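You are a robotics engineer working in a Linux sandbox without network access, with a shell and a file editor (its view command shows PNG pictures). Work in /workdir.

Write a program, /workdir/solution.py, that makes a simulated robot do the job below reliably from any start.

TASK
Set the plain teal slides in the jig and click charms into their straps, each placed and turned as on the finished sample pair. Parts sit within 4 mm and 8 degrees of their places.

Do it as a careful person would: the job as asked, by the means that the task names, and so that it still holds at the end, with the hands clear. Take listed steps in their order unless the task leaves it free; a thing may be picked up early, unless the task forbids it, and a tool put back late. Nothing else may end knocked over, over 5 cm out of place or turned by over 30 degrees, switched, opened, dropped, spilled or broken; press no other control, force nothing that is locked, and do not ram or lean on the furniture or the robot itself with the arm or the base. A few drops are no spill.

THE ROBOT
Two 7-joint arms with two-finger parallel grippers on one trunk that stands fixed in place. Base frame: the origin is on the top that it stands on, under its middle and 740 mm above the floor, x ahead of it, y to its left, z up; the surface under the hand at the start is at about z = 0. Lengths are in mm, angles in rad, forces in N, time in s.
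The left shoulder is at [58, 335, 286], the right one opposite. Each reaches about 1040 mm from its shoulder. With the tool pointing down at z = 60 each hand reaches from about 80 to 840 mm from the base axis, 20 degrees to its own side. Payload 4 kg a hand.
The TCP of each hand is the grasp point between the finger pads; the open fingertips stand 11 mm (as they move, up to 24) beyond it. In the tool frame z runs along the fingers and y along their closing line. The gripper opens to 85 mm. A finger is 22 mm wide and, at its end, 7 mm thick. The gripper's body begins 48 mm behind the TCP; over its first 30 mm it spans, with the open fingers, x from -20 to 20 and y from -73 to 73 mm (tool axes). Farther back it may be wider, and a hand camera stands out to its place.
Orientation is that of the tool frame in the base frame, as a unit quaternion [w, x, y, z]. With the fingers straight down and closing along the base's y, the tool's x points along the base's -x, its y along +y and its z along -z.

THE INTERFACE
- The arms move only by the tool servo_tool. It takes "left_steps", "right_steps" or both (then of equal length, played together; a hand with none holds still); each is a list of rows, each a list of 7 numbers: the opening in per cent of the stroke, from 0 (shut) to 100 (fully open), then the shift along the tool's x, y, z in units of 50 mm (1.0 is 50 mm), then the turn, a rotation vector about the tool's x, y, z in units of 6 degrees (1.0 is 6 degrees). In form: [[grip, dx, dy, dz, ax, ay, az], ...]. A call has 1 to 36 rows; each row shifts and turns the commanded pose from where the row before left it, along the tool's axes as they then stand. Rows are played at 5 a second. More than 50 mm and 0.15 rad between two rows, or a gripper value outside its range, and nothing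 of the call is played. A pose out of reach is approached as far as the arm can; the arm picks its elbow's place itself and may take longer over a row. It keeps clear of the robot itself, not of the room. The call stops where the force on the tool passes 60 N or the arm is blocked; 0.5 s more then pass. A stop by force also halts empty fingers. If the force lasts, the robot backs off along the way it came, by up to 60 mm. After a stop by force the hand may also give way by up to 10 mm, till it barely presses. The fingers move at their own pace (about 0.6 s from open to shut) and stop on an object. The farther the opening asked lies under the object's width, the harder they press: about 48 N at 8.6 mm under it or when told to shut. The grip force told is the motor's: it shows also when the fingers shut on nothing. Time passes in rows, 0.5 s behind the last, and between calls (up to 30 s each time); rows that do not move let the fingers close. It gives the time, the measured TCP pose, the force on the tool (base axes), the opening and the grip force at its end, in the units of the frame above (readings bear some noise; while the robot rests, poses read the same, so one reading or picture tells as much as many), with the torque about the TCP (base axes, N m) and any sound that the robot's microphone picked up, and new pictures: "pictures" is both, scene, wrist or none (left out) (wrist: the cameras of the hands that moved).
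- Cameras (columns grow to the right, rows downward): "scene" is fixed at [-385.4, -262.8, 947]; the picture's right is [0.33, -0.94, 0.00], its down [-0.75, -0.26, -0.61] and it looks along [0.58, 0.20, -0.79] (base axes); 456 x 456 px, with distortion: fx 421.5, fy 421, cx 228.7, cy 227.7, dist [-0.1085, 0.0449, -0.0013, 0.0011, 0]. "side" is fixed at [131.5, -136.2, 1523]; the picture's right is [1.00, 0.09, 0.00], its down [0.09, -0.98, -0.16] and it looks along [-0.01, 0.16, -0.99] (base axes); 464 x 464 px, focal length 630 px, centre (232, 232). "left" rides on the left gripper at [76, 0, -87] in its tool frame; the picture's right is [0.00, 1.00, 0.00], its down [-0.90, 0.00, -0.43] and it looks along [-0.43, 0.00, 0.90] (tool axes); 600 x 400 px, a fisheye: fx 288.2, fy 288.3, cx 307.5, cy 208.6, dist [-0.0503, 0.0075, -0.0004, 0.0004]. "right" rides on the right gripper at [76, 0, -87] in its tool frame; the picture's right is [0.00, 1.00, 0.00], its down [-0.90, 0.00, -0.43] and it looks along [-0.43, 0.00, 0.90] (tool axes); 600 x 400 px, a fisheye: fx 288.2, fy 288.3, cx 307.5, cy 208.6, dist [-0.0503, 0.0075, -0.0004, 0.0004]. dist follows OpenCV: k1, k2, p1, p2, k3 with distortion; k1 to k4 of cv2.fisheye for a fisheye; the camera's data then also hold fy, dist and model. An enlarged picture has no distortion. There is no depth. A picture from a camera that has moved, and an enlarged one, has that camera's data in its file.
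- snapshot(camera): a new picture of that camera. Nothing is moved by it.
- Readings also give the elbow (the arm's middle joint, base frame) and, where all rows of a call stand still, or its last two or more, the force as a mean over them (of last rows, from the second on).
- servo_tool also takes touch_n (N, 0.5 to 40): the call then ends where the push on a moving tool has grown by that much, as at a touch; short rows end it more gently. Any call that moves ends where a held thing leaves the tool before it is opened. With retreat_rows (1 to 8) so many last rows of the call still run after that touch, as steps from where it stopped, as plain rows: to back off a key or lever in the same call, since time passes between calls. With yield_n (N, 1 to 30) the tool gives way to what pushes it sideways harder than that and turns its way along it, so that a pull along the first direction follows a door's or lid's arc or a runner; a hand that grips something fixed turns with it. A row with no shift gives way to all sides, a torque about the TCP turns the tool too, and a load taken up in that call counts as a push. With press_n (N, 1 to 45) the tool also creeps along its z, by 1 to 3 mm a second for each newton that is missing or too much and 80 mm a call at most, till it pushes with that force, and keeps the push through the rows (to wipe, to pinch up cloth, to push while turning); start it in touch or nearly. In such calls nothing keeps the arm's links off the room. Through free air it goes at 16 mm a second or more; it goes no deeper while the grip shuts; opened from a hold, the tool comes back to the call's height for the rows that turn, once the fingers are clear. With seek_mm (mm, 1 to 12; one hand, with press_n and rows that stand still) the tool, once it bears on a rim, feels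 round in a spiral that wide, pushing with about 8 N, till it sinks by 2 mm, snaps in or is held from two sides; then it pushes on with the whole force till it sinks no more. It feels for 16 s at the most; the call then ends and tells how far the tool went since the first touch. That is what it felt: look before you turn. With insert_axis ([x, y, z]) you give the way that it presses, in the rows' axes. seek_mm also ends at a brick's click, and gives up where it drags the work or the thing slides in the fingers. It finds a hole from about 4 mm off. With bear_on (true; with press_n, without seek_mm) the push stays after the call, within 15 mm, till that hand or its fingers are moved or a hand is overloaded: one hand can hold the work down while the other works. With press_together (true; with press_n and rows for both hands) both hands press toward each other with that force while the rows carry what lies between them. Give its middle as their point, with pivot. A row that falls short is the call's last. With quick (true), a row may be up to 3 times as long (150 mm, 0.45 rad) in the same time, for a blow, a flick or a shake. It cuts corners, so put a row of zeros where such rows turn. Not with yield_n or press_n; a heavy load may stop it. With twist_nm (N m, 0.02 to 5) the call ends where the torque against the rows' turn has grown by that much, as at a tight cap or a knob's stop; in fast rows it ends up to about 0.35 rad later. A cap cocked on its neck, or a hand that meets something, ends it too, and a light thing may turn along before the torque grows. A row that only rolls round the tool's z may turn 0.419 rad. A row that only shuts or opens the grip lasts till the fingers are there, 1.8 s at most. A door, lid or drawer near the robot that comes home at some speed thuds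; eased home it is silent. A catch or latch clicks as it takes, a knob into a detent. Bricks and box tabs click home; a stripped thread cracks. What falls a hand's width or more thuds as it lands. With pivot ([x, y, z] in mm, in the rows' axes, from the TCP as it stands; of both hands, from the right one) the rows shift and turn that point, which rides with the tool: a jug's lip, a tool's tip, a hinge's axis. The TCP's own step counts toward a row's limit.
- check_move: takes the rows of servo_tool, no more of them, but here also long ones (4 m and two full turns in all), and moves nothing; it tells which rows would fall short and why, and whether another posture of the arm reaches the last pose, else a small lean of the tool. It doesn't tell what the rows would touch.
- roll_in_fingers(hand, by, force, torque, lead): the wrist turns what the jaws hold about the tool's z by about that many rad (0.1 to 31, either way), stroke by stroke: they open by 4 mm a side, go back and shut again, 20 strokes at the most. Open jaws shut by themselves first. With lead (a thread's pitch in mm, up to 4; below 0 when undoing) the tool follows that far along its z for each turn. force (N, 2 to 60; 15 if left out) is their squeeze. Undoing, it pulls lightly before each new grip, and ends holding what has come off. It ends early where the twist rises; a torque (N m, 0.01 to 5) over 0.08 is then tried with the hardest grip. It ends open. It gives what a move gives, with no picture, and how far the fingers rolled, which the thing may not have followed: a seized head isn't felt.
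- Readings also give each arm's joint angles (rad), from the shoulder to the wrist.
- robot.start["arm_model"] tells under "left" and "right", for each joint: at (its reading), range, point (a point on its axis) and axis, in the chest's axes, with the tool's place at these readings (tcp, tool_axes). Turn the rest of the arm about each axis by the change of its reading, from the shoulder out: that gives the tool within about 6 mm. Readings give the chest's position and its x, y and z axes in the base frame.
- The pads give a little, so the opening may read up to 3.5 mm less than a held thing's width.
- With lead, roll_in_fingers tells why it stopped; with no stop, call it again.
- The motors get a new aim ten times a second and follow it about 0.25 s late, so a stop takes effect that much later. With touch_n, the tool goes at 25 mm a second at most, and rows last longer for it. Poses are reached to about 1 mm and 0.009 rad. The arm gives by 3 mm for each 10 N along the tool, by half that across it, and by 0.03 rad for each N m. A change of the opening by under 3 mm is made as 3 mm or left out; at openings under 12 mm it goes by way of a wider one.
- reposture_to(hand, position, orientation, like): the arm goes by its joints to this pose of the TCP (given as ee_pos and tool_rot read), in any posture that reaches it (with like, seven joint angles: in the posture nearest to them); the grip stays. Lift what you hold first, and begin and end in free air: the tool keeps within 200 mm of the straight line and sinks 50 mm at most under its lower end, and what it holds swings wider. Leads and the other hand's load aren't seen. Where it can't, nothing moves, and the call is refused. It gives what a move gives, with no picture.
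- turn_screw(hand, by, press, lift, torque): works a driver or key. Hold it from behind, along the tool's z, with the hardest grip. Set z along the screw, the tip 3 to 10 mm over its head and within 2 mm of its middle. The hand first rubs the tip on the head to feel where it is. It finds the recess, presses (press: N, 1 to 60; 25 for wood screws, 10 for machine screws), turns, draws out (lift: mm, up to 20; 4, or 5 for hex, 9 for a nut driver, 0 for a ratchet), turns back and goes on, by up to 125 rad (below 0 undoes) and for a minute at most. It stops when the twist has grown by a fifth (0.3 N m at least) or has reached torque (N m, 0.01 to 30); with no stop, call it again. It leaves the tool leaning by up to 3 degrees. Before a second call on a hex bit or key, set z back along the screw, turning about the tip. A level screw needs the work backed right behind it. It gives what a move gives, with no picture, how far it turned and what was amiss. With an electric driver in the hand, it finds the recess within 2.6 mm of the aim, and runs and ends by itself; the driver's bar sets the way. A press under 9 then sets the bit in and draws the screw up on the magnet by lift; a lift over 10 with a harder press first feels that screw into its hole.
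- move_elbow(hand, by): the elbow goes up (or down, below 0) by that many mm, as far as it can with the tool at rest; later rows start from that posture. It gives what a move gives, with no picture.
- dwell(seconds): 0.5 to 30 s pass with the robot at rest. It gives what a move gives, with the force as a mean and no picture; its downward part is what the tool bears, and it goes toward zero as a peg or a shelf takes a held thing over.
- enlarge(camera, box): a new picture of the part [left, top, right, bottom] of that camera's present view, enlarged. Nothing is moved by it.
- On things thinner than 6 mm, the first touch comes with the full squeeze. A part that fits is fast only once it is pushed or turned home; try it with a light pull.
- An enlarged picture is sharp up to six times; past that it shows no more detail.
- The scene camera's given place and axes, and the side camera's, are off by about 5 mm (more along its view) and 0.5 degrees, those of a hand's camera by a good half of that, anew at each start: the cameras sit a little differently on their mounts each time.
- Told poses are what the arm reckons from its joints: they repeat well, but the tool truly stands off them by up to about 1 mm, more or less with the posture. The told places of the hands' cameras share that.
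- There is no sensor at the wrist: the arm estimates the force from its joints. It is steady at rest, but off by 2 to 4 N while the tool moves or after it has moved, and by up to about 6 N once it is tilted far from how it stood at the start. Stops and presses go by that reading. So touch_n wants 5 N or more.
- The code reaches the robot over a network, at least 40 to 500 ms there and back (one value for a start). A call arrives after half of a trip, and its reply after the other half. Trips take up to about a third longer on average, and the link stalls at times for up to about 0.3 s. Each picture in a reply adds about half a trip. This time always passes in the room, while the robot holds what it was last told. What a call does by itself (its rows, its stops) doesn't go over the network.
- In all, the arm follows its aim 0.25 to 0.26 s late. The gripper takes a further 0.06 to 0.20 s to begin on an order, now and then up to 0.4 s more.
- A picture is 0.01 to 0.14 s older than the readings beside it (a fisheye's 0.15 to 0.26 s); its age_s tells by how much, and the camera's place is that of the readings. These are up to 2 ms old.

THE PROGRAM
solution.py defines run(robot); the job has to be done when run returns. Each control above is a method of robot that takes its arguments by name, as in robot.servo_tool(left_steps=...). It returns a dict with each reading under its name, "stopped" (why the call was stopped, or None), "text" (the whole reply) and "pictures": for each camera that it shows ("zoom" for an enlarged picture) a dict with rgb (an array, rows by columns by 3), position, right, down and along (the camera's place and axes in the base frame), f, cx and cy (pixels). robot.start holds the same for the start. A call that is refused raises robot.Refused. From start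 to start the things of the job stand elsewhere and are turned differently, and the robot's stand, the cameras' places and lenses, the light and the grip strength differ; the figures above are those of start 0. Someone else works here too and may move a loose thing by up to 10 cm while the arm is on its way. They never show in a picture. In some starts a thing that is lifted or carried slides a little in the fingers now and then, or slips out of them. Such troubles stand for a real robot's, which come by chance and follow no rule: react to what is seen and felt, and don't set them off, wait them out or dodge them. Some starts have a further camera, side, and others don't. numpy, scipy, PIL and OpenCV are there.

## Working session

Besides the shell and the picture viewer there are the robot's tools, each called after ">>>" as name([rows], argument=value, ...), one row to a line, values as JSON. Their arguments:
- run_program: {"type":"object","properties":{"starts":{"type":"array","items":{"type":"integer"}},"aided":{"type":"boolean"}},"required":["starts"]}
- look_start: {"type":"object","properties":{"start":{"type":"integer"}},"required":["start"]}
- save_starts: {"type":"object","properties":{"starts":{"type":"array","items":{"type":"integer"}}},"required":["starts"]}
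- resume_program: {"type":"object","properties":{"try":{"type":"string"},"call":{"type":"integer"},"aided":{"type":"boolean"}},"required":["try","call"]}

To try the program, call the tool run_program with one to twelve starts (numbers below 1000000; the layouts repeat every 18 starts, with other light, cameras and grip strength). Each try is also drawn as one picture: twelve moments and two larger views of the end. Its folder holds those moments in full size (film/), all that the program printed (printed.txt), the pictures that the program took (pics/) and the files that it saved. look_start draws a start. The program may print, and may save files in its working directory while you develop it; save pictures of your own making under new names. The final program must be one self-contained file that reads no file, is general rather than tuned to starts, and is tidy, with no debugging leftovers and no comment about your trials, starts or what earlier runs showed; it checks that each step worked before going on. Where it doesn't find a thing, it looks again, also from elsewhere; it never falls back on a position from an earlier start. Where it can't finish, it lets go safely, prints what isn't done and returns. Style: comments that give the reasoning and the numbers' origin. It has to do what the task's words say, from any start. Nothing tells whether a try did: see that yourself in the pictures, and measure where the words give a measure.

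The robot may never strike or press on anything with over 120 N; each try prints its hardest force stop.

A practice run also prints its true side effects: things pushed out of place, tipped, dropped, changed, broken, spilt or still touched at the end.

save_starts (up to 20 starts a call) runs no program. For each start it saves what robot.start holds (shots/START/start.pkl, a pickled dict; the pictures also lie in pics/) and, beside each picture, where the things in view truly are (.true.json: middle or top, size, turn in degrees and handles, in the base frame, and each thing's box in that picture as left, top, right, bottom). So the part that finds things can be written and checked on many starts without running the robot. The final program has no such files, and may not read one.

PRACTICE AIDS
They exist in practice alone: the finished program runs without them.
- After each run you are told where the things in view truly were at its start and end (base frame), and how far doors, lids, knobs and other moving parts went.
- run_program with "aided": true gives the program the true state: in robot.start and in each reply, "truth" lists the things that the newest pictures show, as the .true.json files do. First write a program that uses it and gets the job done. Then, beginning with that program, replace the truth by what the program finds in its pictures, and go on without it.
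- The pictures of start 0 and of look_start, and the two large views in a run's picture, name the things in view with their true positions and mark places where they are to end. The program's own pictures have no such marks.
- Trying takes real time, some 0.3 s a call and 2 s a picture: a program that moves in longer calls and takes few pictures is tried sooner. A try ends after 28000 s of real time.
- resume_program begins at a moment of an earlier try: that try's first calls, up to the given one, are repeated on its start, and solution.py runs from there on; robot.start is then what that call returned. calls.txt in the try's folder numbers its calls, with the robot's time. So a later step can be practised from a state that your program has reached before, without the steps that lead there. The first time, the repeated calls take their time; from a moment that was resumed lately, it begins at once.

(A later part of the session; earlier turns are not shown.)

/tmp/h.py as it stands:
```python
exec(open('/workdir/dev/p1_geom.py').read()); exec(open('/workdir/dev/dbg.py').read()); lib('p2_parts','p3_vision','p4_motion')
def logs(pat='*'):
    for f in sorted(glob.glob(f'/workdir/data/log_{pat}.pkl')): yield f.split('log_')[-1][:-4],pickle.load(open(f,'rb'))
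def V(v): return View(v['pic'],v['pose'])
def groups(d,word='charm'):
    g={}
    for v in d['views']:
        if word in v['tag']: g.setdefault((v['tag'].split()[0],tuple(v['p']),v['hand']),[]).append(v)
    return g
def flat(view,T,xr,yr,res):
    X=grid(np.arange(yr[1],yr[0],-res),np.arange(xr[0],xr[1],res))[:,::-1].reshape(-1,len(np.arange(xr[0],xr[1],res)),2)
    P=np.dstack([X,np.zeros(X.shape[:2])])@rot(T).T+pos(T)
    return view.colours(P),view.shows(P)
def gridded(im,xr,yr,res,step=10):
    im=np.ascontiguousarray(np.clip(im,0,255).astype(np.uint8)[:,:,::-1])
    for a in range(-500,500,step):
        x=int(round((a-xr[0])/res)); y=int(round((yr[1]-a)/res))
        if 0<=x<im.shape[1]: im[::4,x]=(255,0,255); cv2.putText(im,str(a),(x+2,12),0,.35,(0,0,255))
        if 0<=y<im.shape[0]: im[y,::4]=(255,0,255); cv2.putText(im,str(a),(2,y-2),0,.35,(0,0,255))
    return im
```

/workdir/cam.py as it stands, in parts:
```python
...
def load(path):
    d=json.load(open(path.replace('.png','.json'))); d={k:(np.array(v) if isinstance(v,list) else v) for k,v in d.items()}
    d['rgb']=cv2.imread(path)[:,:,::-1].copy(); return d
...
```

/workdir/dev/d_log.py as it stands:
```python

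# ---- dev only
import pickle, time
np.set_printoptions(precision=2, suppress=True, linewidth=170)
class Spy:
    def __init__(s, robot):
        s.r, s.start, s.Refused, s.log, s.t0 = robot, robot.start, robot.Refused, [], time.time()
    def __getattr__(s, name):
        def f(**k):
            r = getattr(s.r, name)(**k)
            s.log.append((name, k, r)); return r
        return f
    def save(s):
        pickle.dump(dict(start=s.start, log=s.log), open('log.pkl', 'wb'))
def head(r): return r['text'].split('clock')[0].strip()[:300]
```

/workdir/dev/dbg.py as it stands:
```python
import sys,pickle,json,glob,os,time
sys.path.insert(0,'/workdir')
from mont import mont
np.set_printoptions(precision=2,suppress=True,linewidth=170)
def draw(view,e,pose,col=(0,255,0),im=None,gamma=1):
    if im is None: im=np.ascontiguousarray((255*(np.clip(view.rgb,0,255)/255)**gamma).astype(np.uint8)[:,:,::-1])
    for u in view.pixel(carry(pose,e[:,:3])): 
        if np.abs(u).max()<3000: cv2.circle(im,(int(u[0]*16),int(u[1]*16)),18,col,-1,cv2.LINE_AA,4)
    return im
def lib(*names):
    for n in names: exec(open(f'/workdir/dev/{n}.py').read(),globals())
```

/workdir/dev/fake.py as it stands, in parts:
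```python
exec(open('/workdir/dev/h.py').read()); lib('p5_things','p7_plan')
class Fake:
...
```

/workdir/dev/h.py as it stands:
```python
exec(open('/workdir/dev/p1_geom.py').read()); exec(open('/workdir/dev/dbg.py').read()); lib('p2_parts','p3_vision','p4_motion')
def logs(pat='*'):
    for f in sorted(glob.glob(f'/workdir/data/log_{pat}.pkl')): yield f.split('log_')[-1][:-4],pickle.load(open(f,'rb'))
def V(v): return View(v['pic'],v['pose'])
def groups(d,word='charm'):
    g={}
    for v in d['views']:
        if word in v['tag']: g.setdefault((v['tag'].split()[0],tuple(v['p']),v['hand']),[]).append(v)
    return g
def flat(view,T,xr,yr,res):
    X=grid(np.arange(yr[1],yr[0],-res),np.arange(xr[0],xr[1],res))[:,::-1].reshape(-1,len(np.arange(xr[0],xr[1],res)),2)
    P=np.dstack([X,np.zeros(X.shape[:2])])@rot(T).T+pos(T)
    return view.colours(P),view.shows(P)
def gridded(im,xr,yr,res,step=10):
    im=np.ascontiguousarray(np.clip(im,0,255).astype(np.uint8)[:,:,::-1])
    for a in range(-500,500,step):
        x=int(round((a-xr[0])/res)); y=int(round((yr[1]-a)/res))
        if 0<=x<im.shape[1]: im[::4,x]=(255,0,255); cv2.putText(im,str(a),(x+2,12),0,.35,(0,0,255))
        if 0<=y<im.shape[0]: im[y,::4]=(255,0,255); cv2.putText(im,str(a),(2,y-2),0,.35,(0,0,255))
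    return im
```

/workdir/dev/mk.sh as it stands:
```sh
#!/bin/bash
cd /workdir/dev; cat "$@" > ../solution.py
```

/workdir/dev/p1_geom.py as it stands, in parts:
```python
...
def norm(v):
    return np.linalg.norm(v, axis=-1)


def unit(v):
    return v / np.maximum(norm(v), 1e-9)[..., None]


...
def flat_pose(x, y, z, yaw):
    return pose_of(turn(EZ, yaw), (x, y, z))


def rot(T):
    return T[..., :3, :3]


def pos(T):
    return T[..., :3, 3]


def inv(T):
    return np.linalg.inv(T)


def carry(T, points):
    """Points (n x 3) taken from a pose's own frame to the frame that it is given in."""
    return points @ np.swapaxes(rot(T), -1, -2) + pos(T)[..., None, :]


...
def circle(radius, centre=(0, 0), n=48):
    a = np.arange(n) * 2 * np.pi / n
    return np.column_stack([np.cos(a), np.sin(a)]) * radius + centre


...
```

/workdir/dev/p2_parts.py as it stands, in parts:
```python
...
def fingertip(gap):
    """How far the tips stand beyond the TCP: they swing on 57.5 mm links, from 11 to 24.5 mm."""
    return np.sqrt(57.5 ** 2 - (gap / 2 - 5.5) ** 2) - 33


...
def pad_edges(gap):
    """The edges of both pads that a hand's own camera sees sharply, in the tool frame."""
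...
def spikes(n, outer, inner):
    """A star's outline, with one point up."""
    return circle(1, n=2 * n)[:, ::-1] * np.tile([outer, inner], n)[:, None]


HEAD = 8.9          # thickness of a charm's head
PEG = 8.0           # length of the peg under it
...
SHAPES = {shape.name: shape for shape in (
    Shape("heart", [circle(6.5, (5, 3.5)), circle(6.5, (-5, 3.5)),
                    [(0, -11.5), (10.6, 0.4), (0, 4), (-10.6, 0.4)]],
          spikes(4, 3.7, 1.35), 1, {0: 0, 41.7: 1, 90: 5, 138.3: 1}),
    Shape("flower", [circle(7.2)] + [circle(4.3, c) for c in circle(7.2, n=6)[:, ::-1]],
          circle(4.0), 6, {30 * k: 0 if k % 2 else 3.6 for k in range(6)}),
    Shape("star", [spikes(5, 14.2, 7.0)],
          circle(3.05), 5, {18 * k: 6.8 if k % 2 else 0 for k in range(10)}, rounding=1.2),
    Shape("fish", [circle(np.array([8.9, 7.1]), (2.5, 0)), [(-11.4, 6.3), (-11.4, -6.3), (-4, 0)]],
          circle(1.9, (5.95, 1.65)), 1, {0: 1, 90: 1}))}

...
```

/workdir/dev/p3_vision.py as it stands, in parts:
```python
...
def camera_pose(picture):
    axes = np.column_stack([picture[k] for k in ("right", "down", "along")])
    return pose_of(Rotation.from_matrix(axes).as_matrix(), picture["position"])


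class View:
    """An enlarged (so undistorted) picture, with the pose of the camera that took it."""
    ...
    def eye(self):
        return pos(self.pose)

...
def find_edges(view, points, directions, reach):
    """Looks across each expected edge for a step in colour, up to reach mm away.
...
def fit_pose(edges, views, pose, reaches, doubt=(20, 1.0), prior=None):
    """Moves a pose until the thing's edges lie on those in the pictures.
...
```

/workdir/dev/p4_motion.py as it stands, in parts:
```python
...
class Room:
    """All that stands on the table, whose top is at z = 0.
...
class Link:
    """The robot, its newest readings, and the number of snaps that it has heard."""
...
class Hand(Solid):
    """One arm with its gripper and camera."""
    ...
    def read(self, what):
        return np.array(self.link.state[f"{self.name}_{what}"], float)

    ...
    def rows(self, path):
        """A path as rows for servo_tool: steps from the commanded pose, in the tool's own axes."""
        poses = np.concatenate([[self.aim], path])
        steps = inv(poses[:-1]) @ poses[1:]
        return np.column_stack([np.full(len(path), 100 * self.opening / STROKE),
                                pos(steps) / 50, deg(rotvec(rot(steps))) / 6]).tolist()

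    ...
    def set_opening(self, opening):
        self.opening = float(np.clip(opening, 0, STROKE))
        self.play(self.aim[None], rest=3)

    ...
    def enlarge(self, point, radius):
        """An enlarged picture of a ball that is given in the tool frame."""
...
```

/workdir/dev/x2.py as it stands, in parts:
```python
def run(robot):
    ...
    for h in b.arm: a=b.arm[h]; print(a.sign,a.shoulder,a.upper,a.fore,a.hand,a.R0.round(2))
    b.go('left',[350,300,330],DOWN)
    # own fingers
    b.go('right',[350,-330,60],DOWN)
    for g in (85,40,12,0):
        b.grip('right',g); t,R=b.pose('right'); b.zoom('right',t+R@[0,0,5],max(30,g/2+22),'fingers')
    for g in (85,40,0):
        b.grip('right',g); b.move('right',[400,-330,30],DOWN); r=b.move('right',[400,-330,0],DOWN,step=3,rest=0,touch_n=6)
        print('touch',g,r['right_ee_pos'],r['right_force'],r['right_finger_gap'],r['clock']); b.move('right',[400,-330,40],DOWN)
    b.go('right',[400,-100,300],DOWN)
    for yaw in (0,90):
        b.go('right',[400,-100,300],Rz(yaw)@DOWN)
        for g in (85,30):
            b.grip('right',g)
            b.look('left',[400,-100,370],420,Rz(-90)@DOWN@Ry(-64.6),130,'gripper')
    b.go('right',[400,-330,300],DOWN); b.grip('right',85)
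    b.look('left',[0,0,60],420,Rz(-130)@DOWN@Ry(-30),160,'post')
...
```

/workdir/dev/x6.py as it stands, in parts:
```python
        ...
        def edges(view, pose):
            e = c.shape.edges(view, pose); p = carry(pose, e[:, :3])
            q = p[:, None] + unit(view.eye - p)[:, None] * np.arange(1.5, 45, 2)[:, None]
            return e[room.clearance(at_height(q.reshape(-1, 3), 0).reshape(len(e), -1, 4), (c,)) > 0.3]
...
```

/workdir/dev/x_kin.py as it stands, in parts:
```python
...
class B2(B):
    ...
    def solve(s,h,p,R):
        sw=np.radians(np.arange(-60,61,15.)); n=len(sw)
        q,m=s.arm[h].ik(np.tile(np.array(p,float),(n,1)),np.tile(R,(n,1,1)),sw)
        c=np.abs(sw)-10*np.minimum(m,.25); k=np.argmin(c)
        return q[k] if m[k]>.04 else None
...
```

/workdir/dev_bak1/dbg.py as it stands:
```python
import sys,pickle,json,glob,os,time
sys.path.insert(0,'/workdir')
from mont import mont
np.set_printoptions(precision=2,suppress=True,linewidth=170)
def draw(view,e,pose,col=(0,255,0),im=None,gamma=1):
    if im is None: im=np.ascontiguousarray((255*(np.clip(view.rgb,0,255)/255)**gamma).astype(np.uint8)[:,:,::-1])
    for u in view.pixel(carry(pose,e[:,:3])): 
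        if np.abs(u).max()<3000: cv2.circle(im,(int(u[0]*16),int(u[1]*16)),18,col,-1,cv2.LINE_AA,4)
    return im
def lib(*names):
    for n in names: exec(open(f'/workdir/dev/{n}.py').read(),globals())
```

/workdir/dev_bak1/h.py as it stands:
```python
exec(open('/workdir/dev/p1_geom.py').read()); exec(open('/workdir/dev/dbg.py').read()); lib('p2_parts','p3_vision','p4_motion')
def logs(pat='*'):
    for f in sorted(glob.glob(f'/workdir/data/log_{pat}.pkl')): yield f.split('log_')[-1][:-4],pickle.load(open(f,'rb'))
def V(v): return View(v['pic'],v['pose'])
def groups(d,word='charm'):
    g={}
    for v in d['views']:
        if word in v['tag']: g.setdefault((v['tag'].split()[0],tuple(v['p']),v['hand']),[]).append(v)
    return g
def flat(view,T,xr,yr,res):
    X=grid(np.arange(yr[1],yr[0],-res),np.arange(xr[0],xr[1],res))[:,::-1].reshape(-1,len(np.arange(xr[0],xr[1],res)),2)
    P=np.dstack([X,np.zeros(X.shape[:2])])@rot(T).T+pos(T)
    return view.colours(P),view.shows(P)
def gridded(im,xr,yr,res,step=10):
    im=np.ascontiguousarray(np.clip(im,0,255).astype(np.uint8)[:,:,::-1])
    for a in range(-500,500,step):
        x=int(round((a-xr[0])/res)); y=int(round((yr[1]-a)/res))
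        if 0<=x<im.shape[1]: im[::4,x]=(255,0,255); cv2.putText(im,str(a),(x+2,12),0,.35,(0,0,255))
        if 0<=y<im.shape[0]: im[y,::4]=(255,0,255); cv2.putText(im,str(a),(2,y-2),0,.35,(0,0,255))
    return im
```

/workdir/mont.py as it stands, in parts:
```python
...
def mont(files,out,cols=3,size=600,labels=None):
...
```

View /tmp/a.png

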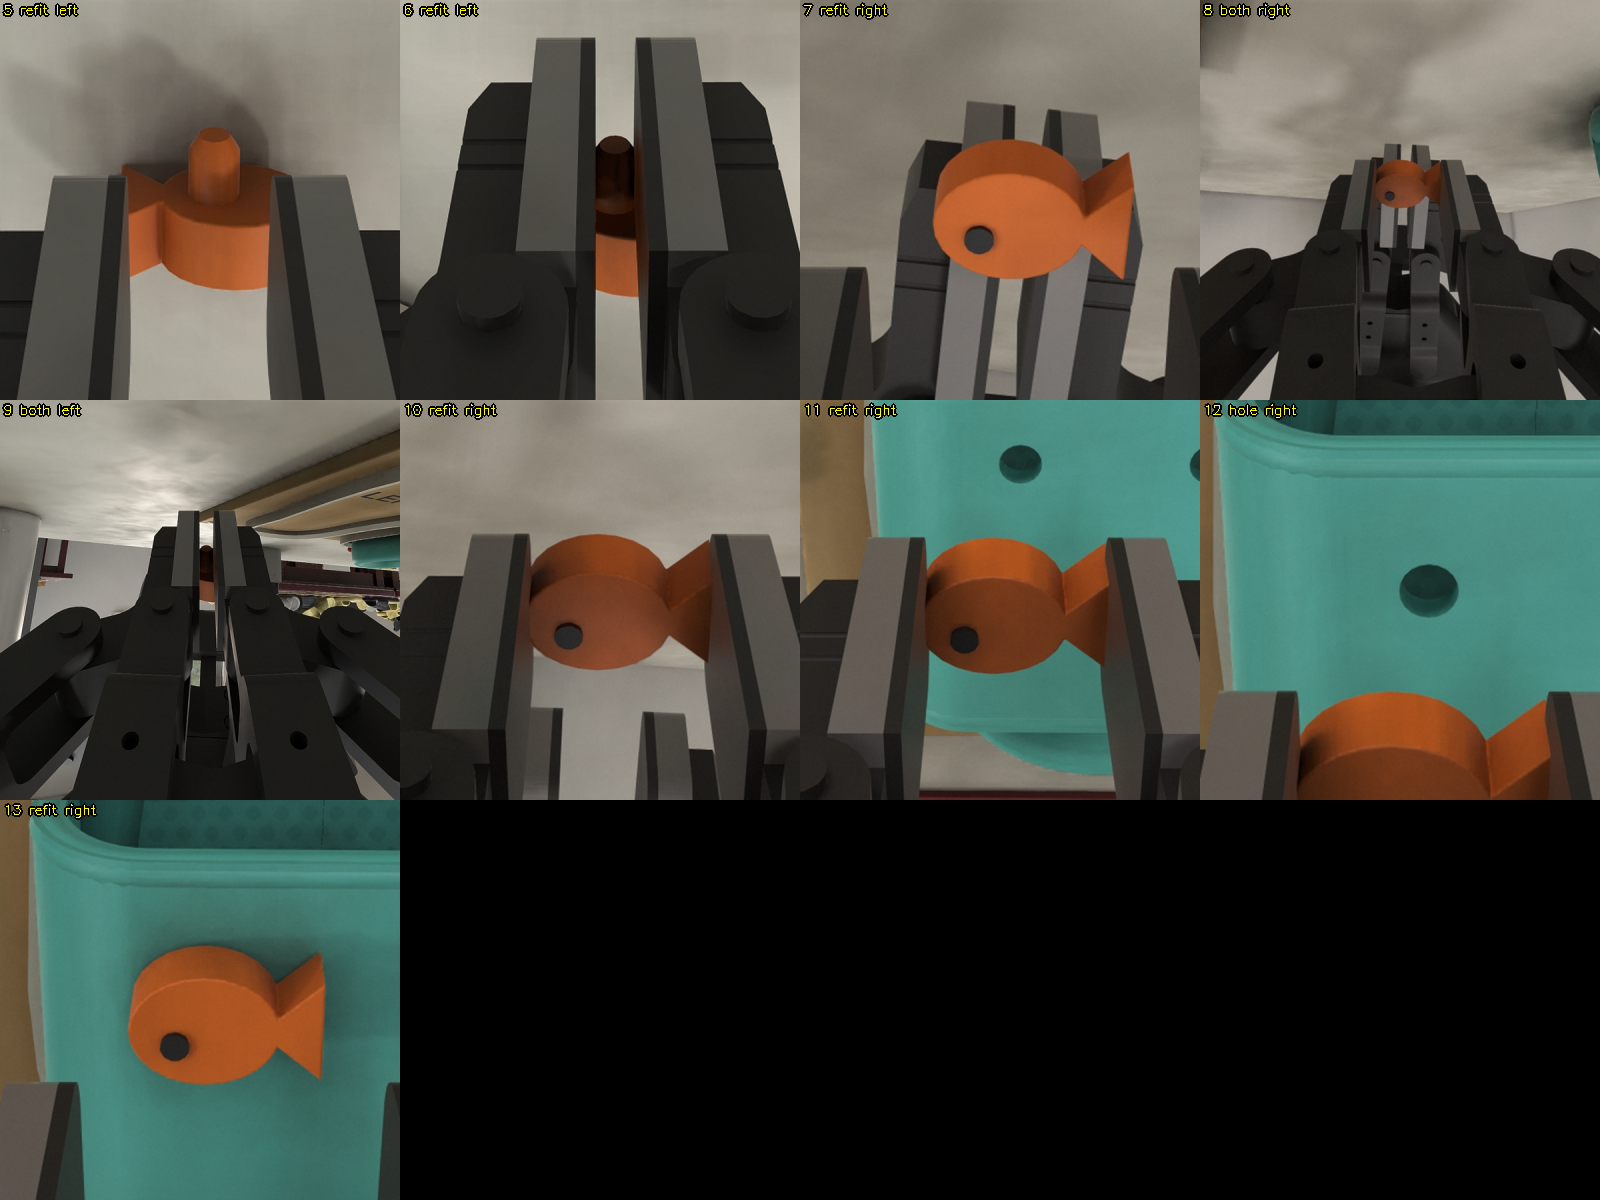

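```bash
cd /workdir; cat > /tmp/t.py <<'E'
exec(open('/workdir/dev/h.py').read())
allv=pickle.load(open('data/closeups.pkl','rb'))
names=['grow','sx','sy','dx','dy','emb r','emb x','emb y','emb z','head','peg len','peg r','tip r']
for kind,S in SHAPES.items():
    A=np.zeros((13,13)); B=np.zeros(13); prof=[]
    for k,vs,T in allv:
        if k!=kind: continue
        views=[V(v) for v in vs]; T,_=fit_pose(S.edges,views,T,(.6,.6)); rows=[];bs=[];ws=[];ex=[]
        for v in views:
            e=S.edges(v,T); p=e[:,:3]; pts=carry(T,p)
            ac,off,con=find_edges(v,pts,e[:,3:]@rot(T).T,.6); al=ac@rot(T)
            z=p[:,2]; head=(z>-.01)&(z<HEAD+.01)&(norm(p[:,:2])>3.2); emb=z>HEAD+.1; tip=z<-PEG+.01; peg=~head&~emb&~tip
            j=np.argmin(norm(p[:,None,:2]-S.rim),1); nrm=S.outward[j]; ec=S.emblem.mean(0); rr=unit(p[:,:2])
            D=np.column_stack([head*np.sum(al[:,:2]*nrm,1),head*al[:,0]*p[:,0]/10,head*al[:,1]*p[:,1]/10,head*al[:,0],head*al[:,1],
              emb*np.sum(al[:,:2]*unit(p[:,:2]-ec),1),emb*al[:,0],emb*al[:,1],emb*al[:,2],(head*z/HEAD+emb)*al[:,2],-1.*(tip|(peg&(z<-5.9)))*al[:,2],peg*np.sum(al[:,:2]*rr,1),tip*np.sum(al[:,:2]*rr,1)])
            rows.append(np.hstack([D,ac,np.cross(pts-pos(T),ac)])); bs.append(off); ws.append(con**2/(con**2+64)/(1+(off/.3)**2)**2)
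            s=np.sum(al[:,:2]*nrm,1); m=head&(np.abs(s)>.7)&(con>8)&(np.abs(e[:,5])<.5)
            prof+=list(zip(j[m],off[m]/s[m]))
        Jm=np.vstack(rows); b=np.concatenate(bs); w=np.concatenate(ws); N=Jm.T*w@Jm; r=Jm.T@(w*b)
        K=np.linalg.inv(N[13:,13:]); A+=N[:13,:13]-N[:13,13:]@K@N[13:,:13]; B+=r[:13]-N[:13,13:]@K@r[13:]
    x=np.linalg.solve(A+np.eye(13)*2,B); print(kind,dict(zip(names,x.round(2).tolist())))
    prof=np.array(prof); n=len(S.rim)
    print('   ',[(tuple(S.rim[i+4].round(0).astype(int).tolist()),round(float(np.median(prof[(prof[:,0]>=i)&(prof[:,0]<i+9),1])),2)) for i in range(0,n-9,9) if ((prof[:,0]>=i)&(prof[:,0]<i+9)).sum()>5])
E
python /tmp/t.py
```

```text
heart {'grow': -0.01, 'sx': -0.01, 'sy': 0.04, 'dx': -0.0, 'dy': 0.04, 'emb r': 0.04, 'emb x': -0.0, 'emb y': 0.04, 'emb z': 0.05, 'head': 0.05, 'peg len': 0.03, 'peg r': -0.0, 'tip r': 0.01}
    [((1, -11), 0.02), ((2, -9), 0.02), ((3, -8), -0.0), ((4, -7), 0.0), ((5, -5), 0.01), ((7, -4), 0.0), ((8, -3), 0.0), ((9, -1), -0.06), ((10, 0), -0.03), ((11, 1), -0.02), ((11, 3), -0.02), ((11, 5), -0.04), ((11, 7), -0.02), ((10, 8), -0.02), ((8, 9), 0.03), ((6, 10), 0.02), ((5, 10), 0.02), ((3, 10), 0.07), ((1, 9), 0.06), ((0, 8), 0.02), ((-1, 9), 0.03), ((-3, 10), 0.03), ((-5, 10), 0.02), ((-7, 10), 0.03), ((-8, 9), 0.04), ((-10, 8), 0.01), ((-11, 7), 0.02), ((-11, 5), -0.0), ((-11, 3), -0.02), ((-11, 1), -0.03), ((-10, 0), -0.03), ((-9, -2), -0.04), ((-8, -3), 0.01), ((-7, -4), 0.02), ((-5, -5), 0.02), ((-4, -7), 0.03), ((-3, -8), 0.03), ((-2, -9), 0.02)]
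flower {'grow': -0.04, 'sx': 0.1, 'sy': 0.11, 'dx': 0.02, 'dy': -0.0, 'emb r': 0.03, 'emb x': 0.02, 'emb y': -0.01, 'emb z': 0.05, 'head': 0.05, 'peg len': 0.06, 'peg r': 0.01, 'tip r': 0.01}
    [((1, -11), 0.13), ((2, -11), 0.14), ((4, -10), 0.12), ((4, -8), 0.04), ((6, -8), 0.03), ((7, -8), 0.09), ((9, -7), 0.13), ((10, -5), 0.17), ((11, -4), 0.11), ((10, -2), 0.1), ((9, 0), 0.05), ((9, 1), 0.03), ((10, 2), 0.09), ((11, 4), 0.09), ((10, 6), 0.12), ((9, 7), 0.12), ((7, 8), 0.11), ((5, 8), 0.04), ((4, 8), -0.0), ((3, 10), 0.07), ((2, 11), 0.13), ((0, 11), 0.12), ((-1, 11), 0.09), ((-3, 10), 0.06), ((-4, 9), 0.06), ((-5, 8), 0.0), ((-6, 8), 0.05), ((-8, 7), 0.08), ((-10, 6), 0.11), ((-10, 5), 0.13), ((-10, 3), 0.1), ((-10, 1), 0.05), ((-9, 0), -0.03), ((-10, -1), 0.06), ((-10, -3), 0.1), ((-10, -5), 0.11), ((-9, -6), 0.13), ((-8, -7), 0.1), ((-6, -8), 0.07), ((-5, -8), -0.0), ((-4, -9), 0.04), ((-3, -10), 0.09), ((-1, -11), 0.11)]
star {'grow': 0.0, 'sx': -0.02, 'sy': -0.03, 'dx': 0.05, 'dy': 0.01, 'emb r': -0.01, 'emb x': 0.07, 'emb y': -0.0, 'emb z': 0.12, 'head': 0.02, 'peg len': 0.05, 'peg r': 0.01, 'tip r': 0.0}
    [((-6, -10), -0.03), ((-4, -9), -0.04), ((-3, -8), -0.05), ((-1, -8), -0.05), ((1, -7), -0.02), ((2, -8), -0.02), ((4, -9), -0.02), ((5, -10), -0.03), ((7, -10), -0.05), ((8, -9), -0.03), ((8, -7), -0.03), ((7, -5), -0.02), ((7, -4), -0.03), ((7, -2), -0.03), ((8, -1), -0.04), ((9, 1), -0.03), ((11, 2), -0.02), ((12, 3), -0.04), ((11, 5), -0.07), ((10, 5), -0.03), ((8, 5), -0.03), ((6, 5), -0.02), ((4, 6), 0.01), ((3, 7), -0.04), ((3, 9), -0.03), ((2, 10), -0.04), ((1, 12), -0.06), ((-1, 13), -0.06), ((-2, 11), -0.0), ((-2, 9), 0.0), ((-3, 8), -0.01), ((-4, 6), -0.0), ((-5, 5), -0.02), ((-7, 5), -0.01), ((-9, 5), -0.02), ((-11, 5), -0.04), ((-12, 4), -0.04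), ((-11, 2), -0.0), ((-10, 1), -0.01), ((-9, 0), -0.01), ((-7, -1), -0.01), ((-7, -3), -0.03), ((-7, -5), -0.03), ((-7, -7), -0.02), ((-8, -8), -0.02), ((-8, -10), -0.04)]
fish {'grow': -0.02, 'sx': 0.05, 'sy': 0.05, 'dx': 0.0, 'dy': 0.02, 'emb r': 0.0, 'emb x': -0.01, 'emb y': 0.1, 'emb z': 0.04, 'head': 0.02, 'peg len': 0.04, 'peg r': -0.0, 'tip r': -0.01}
    [((3, -7), 0.04), ((5, -7), 0.11), ((8, -6), -0.02), ((9, -4), -0.02), ((11, -3), 0.02), ((11, -1), 0.01), ((11, 0), 0.04), ((11, 2), 0.04), ((10, 4), 0.04), ((9, 5), 0.02), ((7, 6), -0.03), ((6, 7), -0.03), ((4, 7), -0.06), ((2, 7), -0.06), ((0, 7), -0.04), ((-1, 6), -0.02), ((-3, 6), -0.09), ((-4, 4), -0.08), ((-6, 3), -0.02), ((-7, 2), 0.0), ((-8, 3), 0.02), ((-9, 5), 0.02), ((-11, 6), 0.02), ((-11, 5), 0.01), ((-11, 3), 0.02), ((-11, 2), 0.02), ((-11, 0), 0.03), ((-11, -2), 0.03), ((-11, -4), 0.04), ((-11, -6), 0.04), ((-11, -6), 0.02), ((-9, -4), 0.02), ((-8, -3), 0.01), ((-6, -2), -0.02), ((-5, -3), 0.0), ((-4, -5), 0.01), ((-3, -6), 0.03), ((-1, -6), 0.08), ((1, -7), 0.05)]
```

```bash
cd /workdir; python - <<'E'
p='dev/p2_parts.py'; s=open(p).read()
s=s.replace("HEAD = 8.9  ","HEAD = 9.0  ").replace("[circle(7.2)] + [circle(4.3, c) for c in circle(7.2, n=6)[:, ::-1]]","[circle(7.2)] + [circle(4.35, c) for c in circle(7.25, n=6)[:, ::-1]]")
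s=s.replace("spikes(5, 14.2, 7.0)","spikes(5, 14.15, 6.98)").replace("circle(np.array([8.9, 7.1]), (2.5, 0)), [(-11.4, 6.3), (-11.4, -6.3), (-4, 0)]","circle(np.array([8.95, 7.1]), (2.5, 0)), [(-11.45, 6.35), (-11.45, -6.35), (-4, 0)]").replace("(5.95, 1.65)","(5.95, 1.75)")
open(p,'w').write(s)
E
cat > /tmp/t.py <<'E'
exec(open('/workdir/dev/h.py').read())
d=pickle.load(open('runs/015_start0/log.pkl','rb'))
for i,v in enumerate(d['views']):
    if v['tag']!='refit': continue
    view=View(v['pic'],inv(v['tool'])@v['pose']); e=pad_edges(v['gap'])
    T,sh=fit_pose(lambda *_:e,[view],np.eye(4),(1,.6,.4,.4),(3,.002)); print(i,v['hand'],v['gap'],pos(T),sh, view.f)
for n,k,r in d['calls']:
    if n=='servo_tool': print([round(k[h][0][0]*.85,1) for h in k if 'steps' in h],r['left_finger_gap'],r['right_finger_gap'],end=' | ')
v=d['views'][13]; view=V(v); S=SHAPES['fish']; T0=flat_pose(325.6,-24,70,-np.pi/2)
T,sh=fit_pose(S.edges,[view],T0,(3,2,1,.6,.6),(5,.3)); print(T,sh)
T2,sh=fit_pose(S.edges,[view],T0,(3,2,1,.6,.6),((5,5,.01),.3)); print(T2,sh)
mont([draw(view,S.edges(view,X),X) for X in (T,T2)],'/tmp/a.png',2,800)
E
python /tmp/t.py
```

```text
5 left 13.7 [-0.13  0.69  0.18] 0.5866141732283464 1988.4
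6 left 5.9 [ 0.13  0.21 -0.07] 0.5354330708661418 1606.9
7 right 29.6 [ 0.7  -0.48 -0.72] 0.14173228346456693 2020.2
10 right 22.6 [-0.55  0.18  1.81] 0.7047244094488189 1621.3
11 right 22.6 [-1.26  0.2   1.75] 0.6889763779527559 1625.5
13 right 29.6 [ 0.11 -0.37  0.02] 0.11023622047244094 2017.0
[40.0] 40.2 85.0 | [40.0] 40.2 41.0 | [40.0] 39.8 41.0 | [40.0] 39.8 41.0 | [85.0] 84.6 40.6 | [85.0] 84.6 40.6 | [85.0] 84.6 40.6 | [85.0] 84.6 40.6 | [54.0] 55.4 40.6 | [54.0] 55.4 40.6 | [54.0] 55.4 41.0 | [54.0] 55.4 41.0 | [54.0] 55.8 41.0 | [85.0] 84.6 41.0 | [85.0] 84.6 41.0 | [85.0] 84.6 41.0 | [85.0] 84.6 41.0 | [85.0] 84.6 41.0 | [85.0] 84.6 85.0 | [85.0] 84.6 85.0 | [85.0] 84.6 85.0 | [85.0] 84.6 85.0 | [13.0] 13.7 85.0 | [13.0] 13.7 85.0 | [13.0] 13.7 85.0 | [13.0] 13.7 85.0 | [0.0] 5.9 85.0 | [0.0] 5.9 85.0 | [0.0] 5.9 85.0 | [29.8] 5.9 29.6 | [29.8] 5.9 29.6 | [29.8] 5.9 29.6 | [29.8] 5.9 29.6 | [0.0] 5.9 22.6 | [13.0] 12.9 22.6 | [13.0] 12.9 22.6 | [13.0] 12.9 22.6 | [0.0] 12.9 22.6 | [0.0] 12.9 22.6 | [0.0] 12.9 22.6 | [29.8] 12.9 29.6 | [29.8] 12.9 29.6 | [0.0] 12.9 0.0 | [0.0] 12.9 0.0 | [0.0] 12.9 0.0 | [0.0] 12.9 0.0 | [0.0] 12.9 0.0 | [0.0] 12.9 0.0 | [0.0] 12.9 0.0 | [0.0] 12.9 0.0 | [0.0] 12.9 0.0 | [[  0.     1.    -0.02 325.61]
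 [ -1.     0.    -0.   -24.13]
 [ -0.     0.02   1.    71.77]
 [  0.     0.     0.     1.  ]] 0.9366197183098591
[[ -0.01   1.    -0.02 326.56]
 [ -1.    -0.01   0.02 -24.22]
 [  0.02   0.02   1.    70.  ]
 [  0.     0.     0.     1.  ]] 0.9154929577464789
```

View /tmp/a.png

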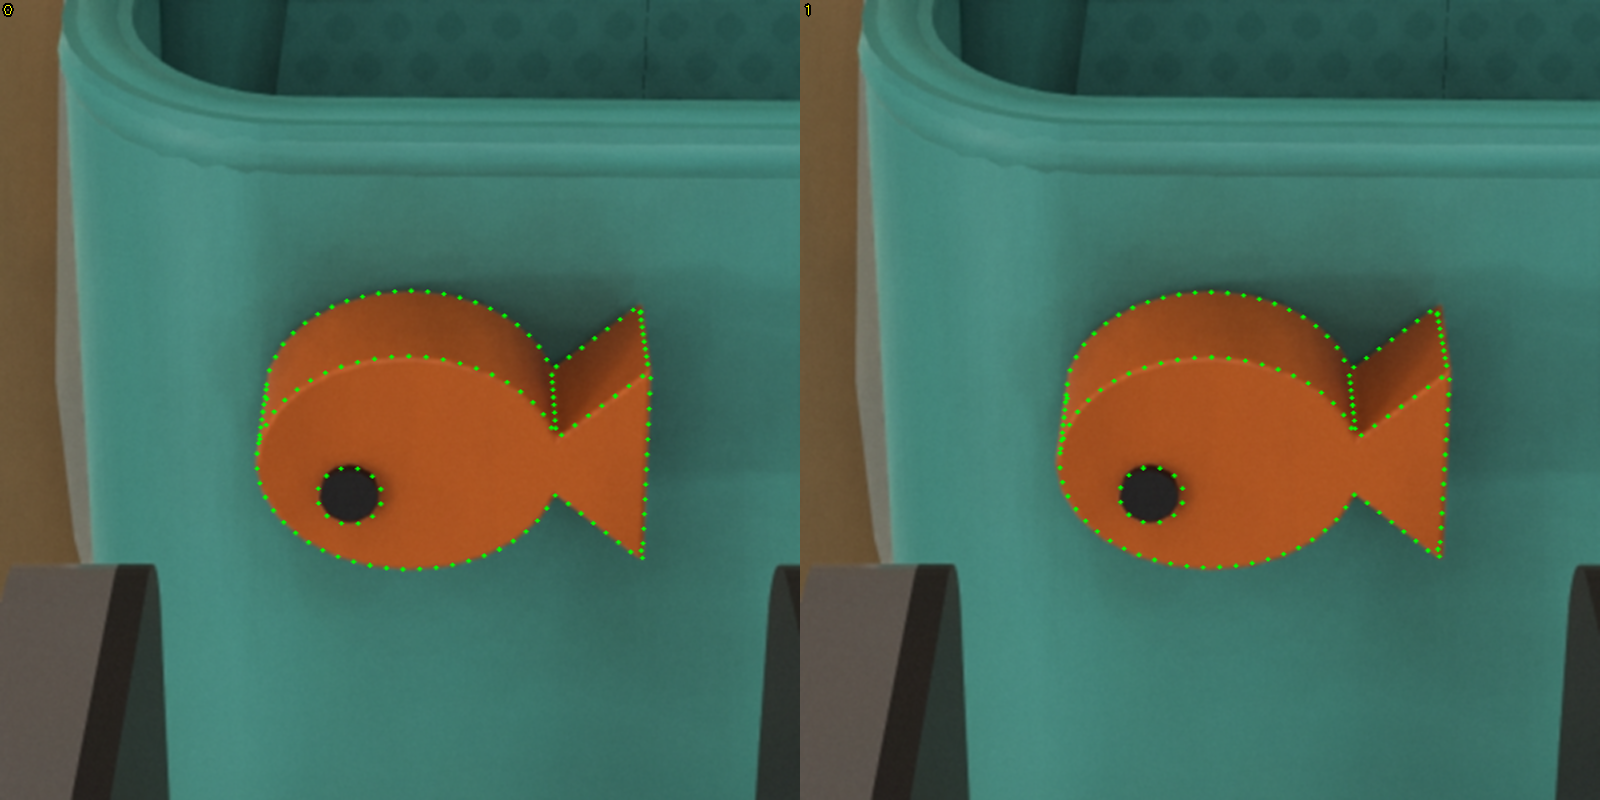

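```bash
cd /workdir; cat > dev/x8.py <<'E'
def run(robot):
    link = Link(robot); room = Room(); out = []
    for h in [Hand(link, room, n) for n in ('left', 'right')]:
        for k, g in enumerate((85, 40, 0, 40, 85)):
            if k: h.set_opening(g)
            pic = h.enlarge(np.array([5, 0, fingertip(g) - 17]), g / 2 + 22 if g < 80 else 56)
            out.append((h.name, g, h.gap, pic, inv(h.pose) @ camera_pose(pic)))
    pickle.dump(out, open('log.pkl', 'wb'))
E
dev/mk.sh p1_geom.py p2_parts.py p3_vision.py p4_motion.py d_log.py x8.py
```

```text
(no output)
```

>>> run_program(starts=[0,3,7,11], aided=true)

```text
start 0: the program ran to its end; ended at 24 s after 20 calls; force stops 0; side effects: none; picture: runs/016_start0/film.png
truly, at the start (base frame, mm): plain teal left-foot slide middle [387.0, 458.0, 30.0], turned 146.0 degrees; plain teal right-foot slide middle [234.0, 222.0, 30.0], turned -100.0 degrees; star charm middle [66.0, -211.0, 9.0], turned -134.0 degrees; heart charm middle [291.0, -288.0, 8.0], turned -41.0 degrees; fish charm middle [163.0, -286.0, 7.0], turned -37.0 degrees; flower charm middle [457.0, -95.0, 9.0], turned 46.0 degrees; flower charm middle [351.0, -90.0, 9.0], turned -42.0 degrees; star charm middle [247.0, -239.0, 9.0], turned -37.0 degrees; heart charm middle [155.0, -52.0, 11.0], turned -153.0 degrees; fish charm middle [190.0, -90.0, 7.0], turned -72.0 degrees; sample sign middle [584.0, -175.0, 46.0], turned -90.0 degrees; cloud charm middle [415.0, -186.0, 15.0], turned -150.0 degrees; sandal strap middle [485.0, -520.0, 35.0], turned -95.0 degrees; finished left-foot sample middle [575.0, 98.0, 38.0], turned -90.0 degrees; leaf charm middle [365.0, -135.0, 15.0], turned -75.0 degrees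; left-foot massage sole middle [315.0, -445.0, 15.0], turned -92.0 degrees
truly, at the end (base frame, mm): plain teal left-foot slide middle [387.0, 458.0, 30.0], turned 146.0 degrees; plain teal right-foot slide middle [234.0, 222.0, 30.0], turned -100.0 degrees; star charm middle [66.0, -211.0, 9.0], turned -134.0 degrees; heart charm middle [291.0, -288.0, 8.0], turned -41.0 degrees; fish charm middle [163.0, -286.0, 7.0], turned -37.0 degrees; flower charm middle [457.0, -95.0, 9.0], turned 46.0 degrees; flower charm middle [351.0, -90.0, 9.0], turned -42.0 degrees; star charm middle [247.0, -239.0, 9.0], turned -37.0 degrees; heart charm middle [155.0, -52.0, 11.0], turned -153.0 degrees; fish charm middle [190.0, -90.0, 7.0], turned -72.0 degrees; sample sign middle [584.0, -175.0, 46.0], turned -90.0 degrees; cloud charm middle [415.0, -186.0, 15.0], turned -150.0 degrees; sandal strap middle [485.0, -520.0, 35.0], turned -95.0 degrees; finished left-foot sample middle [575.0, 98.0, 38.0], turned -90.0 degrees; leaf charm middle [365.0, -135.0, 15.0], turned -75.0 degrees; left-foot massage sole middle [315.0, -445.0, 15.0], turned -92.0 degrees

start 3: the program ran to its end; ended at 17 s after 20 calls; force stops 0; side effects: none; picture: runs/016_start3/film.png
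truly, at the start (base frame, mm): plain teal left-foot slide middle [345.0, 476.0, 30.0], turned -168.0 degrees; plain teal right-foot slide middle [325.0, 211.0, 30.0], turned 82.0 degrees; star charm middle [139.0, -255.0, 9.0], turned 39.0 degrees; heart charm middle [141.0, 4.0, 8.0], turned -39.0 degrees; fish charm middle [268.0, -88.0, 7.0], turned 31.0 degrees; flower charm middle [462.0, -244.0, 9.0], turned 136.0 degrees; flower charm middle [243.0, -253.0, 9.0], turned -118.0 degrees; star charm middle [412.0, -92.0, 10.0], turned -1.0 degrees; heart charm middle [475.0, -121.0, 11.0], turned 50.0 degrees; fish charm middle [87.0, -207.0, 7.0], turned 126.0 degrees; finished left-foot sample middle [575.0, 98.0, 38.0], turned -90.0 degrees; cloud charm middle [415.0, -186.0, 15.0], turned -150.0 degrees; sample sign middle [584.0, -175.0, 46.0], turned -90.0 degrees; finished right-foot sample middle [575.0, -8.0, 38.0], turned -90.0 degrees; leaf charm middle [365.0, -135.0, 15.0], turned -75.0 degrees; sandal strap middle [485.0, -520.0, 35.0], turned -95.0 degrees
truly, at the end (base frame, mm): plain teal left-foot slide middle [345.0, 476.0, 30.0], turned -168.0 degrees; plain teal right-foot slide middle [325.0, 211.0, 30.0], turned 82.0 degrees; star charm middle [139.0, -255.0, 9.0], turned 39.0 degrees; heart charm middle [141.0, 4.0, 8.0], turned -39.0 degrees; fish charm middle [268.0, -88.0, 7.0], turned 31.0 degrees; flower charm middle [462.0, -244.0, 9.0], turned 136.0 degrees; flower charm middle [243.0, -253.0, 9.0], turned -118.0 degrees; star charm middle [412.0, -92.0, 10.0], turned -1.0 degrees; heart charm middle [475.0, -121.0, 11.0], turned 50.0 degrees; fish charm middle [87.0, -207.0, 7.0], turned 126.0 degrees; finished left-foot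 sample middle [575.0, 98.0, 38.0], turned -90.0 degrees; cloud charm middle [415.0, -186.0, 15.0], turned -150.0 degrees; sample sign middle [584.0, -175.0, 46.0], turned -90.0 degrees; finished right-foot sample middle [575.0, -8.0, 38.0], turned -90.0 degrees; leaf charm middle [365.0, -135.0, 15.0], turned -75.0 degrees; sandal strap middle [485.0, -520.0, 35.0], turned -95.0 degrees

start 7: the program ran to its end; ended at 16 s after 20 calls; force stops 0; side effects: none; picture: runs/016_start7/film.png
truly, at the start (base frame, mm): plain teal left-foot slide middle [189.0, 668.0, 30.0], turned -38.0 degrees; plain teal right-foot slide middle [249.0, 434.0, 30.0], turned -104.0 degrees; star charm middle [130.0, 237.0, 9.0], turned 58.0 degrees; heart charm middle [88.0, 188.0, 8.0], turned -161.0 degrees; fish charm middle [20.0, 162.0, 7.0], turned -16.0 degrees; flower charm middle [121.0, 13.0, 9.0], turned 63.0 degrees; flower charm middle [147.0, 220.0, 9.0], turned 57.0 degrees; star charm middle [359.0, -112.0, 9.0], turned 50.0 degrees; heart charm middle [445.0, 126.0, 7.0], turned 68.0 degrees; fish charm middle [348.0, -66.0, 7.0], turned -109.0 degrees; leaf charm middle [365.0, 65.0, 15.0], turned -75.0 degrees; cloud charm middle [415.0, 14.0, 15.0], turned -150.0 degrees; charm rack middle [315.0, 40.0, 7.0], turned -90.0 degrees; sample sign middle [584.0, 25.0, 46.0], turned -90.0 degrees; finished right-foot sample middle [575.0, 192.0, 38.0], turned -90.0 degrees; left-foot massage sole middle [315.0, -245.0, 15.0], turned -92.0 degrees
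truly, at the end (base frame, mm): plain teal left-foot slide middle [189.0, 668.0, 30.0], turned -38.0 degrees; plain teal right-foot slide middle [249.0, 434.0, 30.0], turned -104.0 degrees; star charm middle [130.0, 237.0, 9.0], turned 58.0 degrees; heart charm middle [88.0, 188.0, 8.0], turned -161.0 degrees; fish charm middle [20.0, 162.0, 7.0], turned -16.0 degrees; flower charm middle [121.0, 13.0, 9.0], turned 63.0 degrees; flower charm middle [147.0, 220.0, 9.0], turned 57.0 degrees; star charm middle [359.0, -112.0, 9.0], turned 50.0 degrees; heart charm middle [445.0, 126.0, 7.0], turned 68.0 degrees; fish charm middle [348.0, -66.0, 7.0], turned -109.0 degrees; leaf charm middle [365.0, 65.0, 15.0], turned -75.0 degrees; cloud charm middle [415.0, 14.0, 15.0], turned -150.0 degrees; charm rack middle [315.0, 40.0, 7.0], turned -90.0 degrees; sample sign middle [584.0, 25.0, 46.0], turned -90.0 degrees; finished right-foot sample middle [575.0, 192.0, 38.0], turned -90.0 degrees; left-foot massage sole middle [315.0, -245.0, 15.0], turned -92.0 degrees

start 11: the program ran to its end; ended at 16 s after 20 calls; force stops 0; side effects: none; picture: runs/016_start11/film.png
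truly, at the start (base frame, mm): plain teal left-foot slide middle [322.0, 338.0, 30.0], turned -68.0 degrees; plain teal right-foot slide middle [367.0, 161.0, 30.0], turned -90.0 degrees; star charm middle [444.0, -125.0, 8.0], turned 104.0 degrees; heart charm middle [101.0, -108.0, 8.0], turned 116.0 degrees; fish charm middle [483.0, -342.0, 7.0], turned -40.0 degrees; flower charm middle [472.0, -198.0, 9.0], turned 55.0 degrees; flower charm middle [393.0, -363.0, 9.0], turned -66.0 degrees; star charm middle [201.0, -323.0, 8.0], turned 92.0 degrees; heart charm middle [276.0, -184.0, 13.0], turned 3.0 degrees; fish charm middle [127.0, -48.0, 7.0], turned -87.0 degrees; sandal strap middle [485.0, -620.0, 35.0], turned -95.0 degrees; finished left-foot sample middle [575.0, -2.0, 38.0], turned -90.0 degrees; sample sign middle [584.0, -275.0, 46.0], turned -90.0 degrees; cloud charm middle [415.0, -286.0, 15.0], turned -150.0 degrees; finished right-foot sample middle [575.0, -108.0, 38.0], turned -90.0 degrees; left-foot massage sole middle [315.0, -545.0, 15.0], turned -92.0 degrees
truly, at the end (base frame, mm): plain teal left-foot slide middle [322.0, 338.0, 30.0], turned -68.0 degrees; plain teal right-foot slide middle [367.0, 161.0, 30.0], turned -90.0 degrees; star charm middle [444.0, -125.0, 8.0], turned 104.0 degrees; heart charm middle [101.0, -108.0, 8.0], turned 116.0 degrees; fish charm middle [483.0, -342.0, 7.0], turned -40.0 degrees; flower charm middle [472.0, -198.0, 9.0], turned 55.0 degrees; flower charm middle [393.0, -363.0, 9.0], turned -66.0 degrees; star charm middle [201.0, -323.0, 8.0], turned 92.0 degrees; heart charm middle [276.0, -184.0, 13.0], turned 3.0 degrees; fish charm middle [127.0, -48.0, 7.0], turned -87.0 degrees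; sandal strap middle [485.0, -620.0, 35.0], turned -95.0 degrees; finished left-foot sample middle [575.0, -2.0, 38.0], turned -90.0 degrees; sample sign middle [584.0, -275.0, 46.0], turned -90.0 degrees; cloud charm middle [415.0, -286.0, 15.0], turned -150.0 degrees; finished right-foot sample middle [575.0, -108.0, 38.0], turned -90.0 degrees; left-foot massage sole middle [315.0, -545.0, 15.0], turned -92.0 degrees
```

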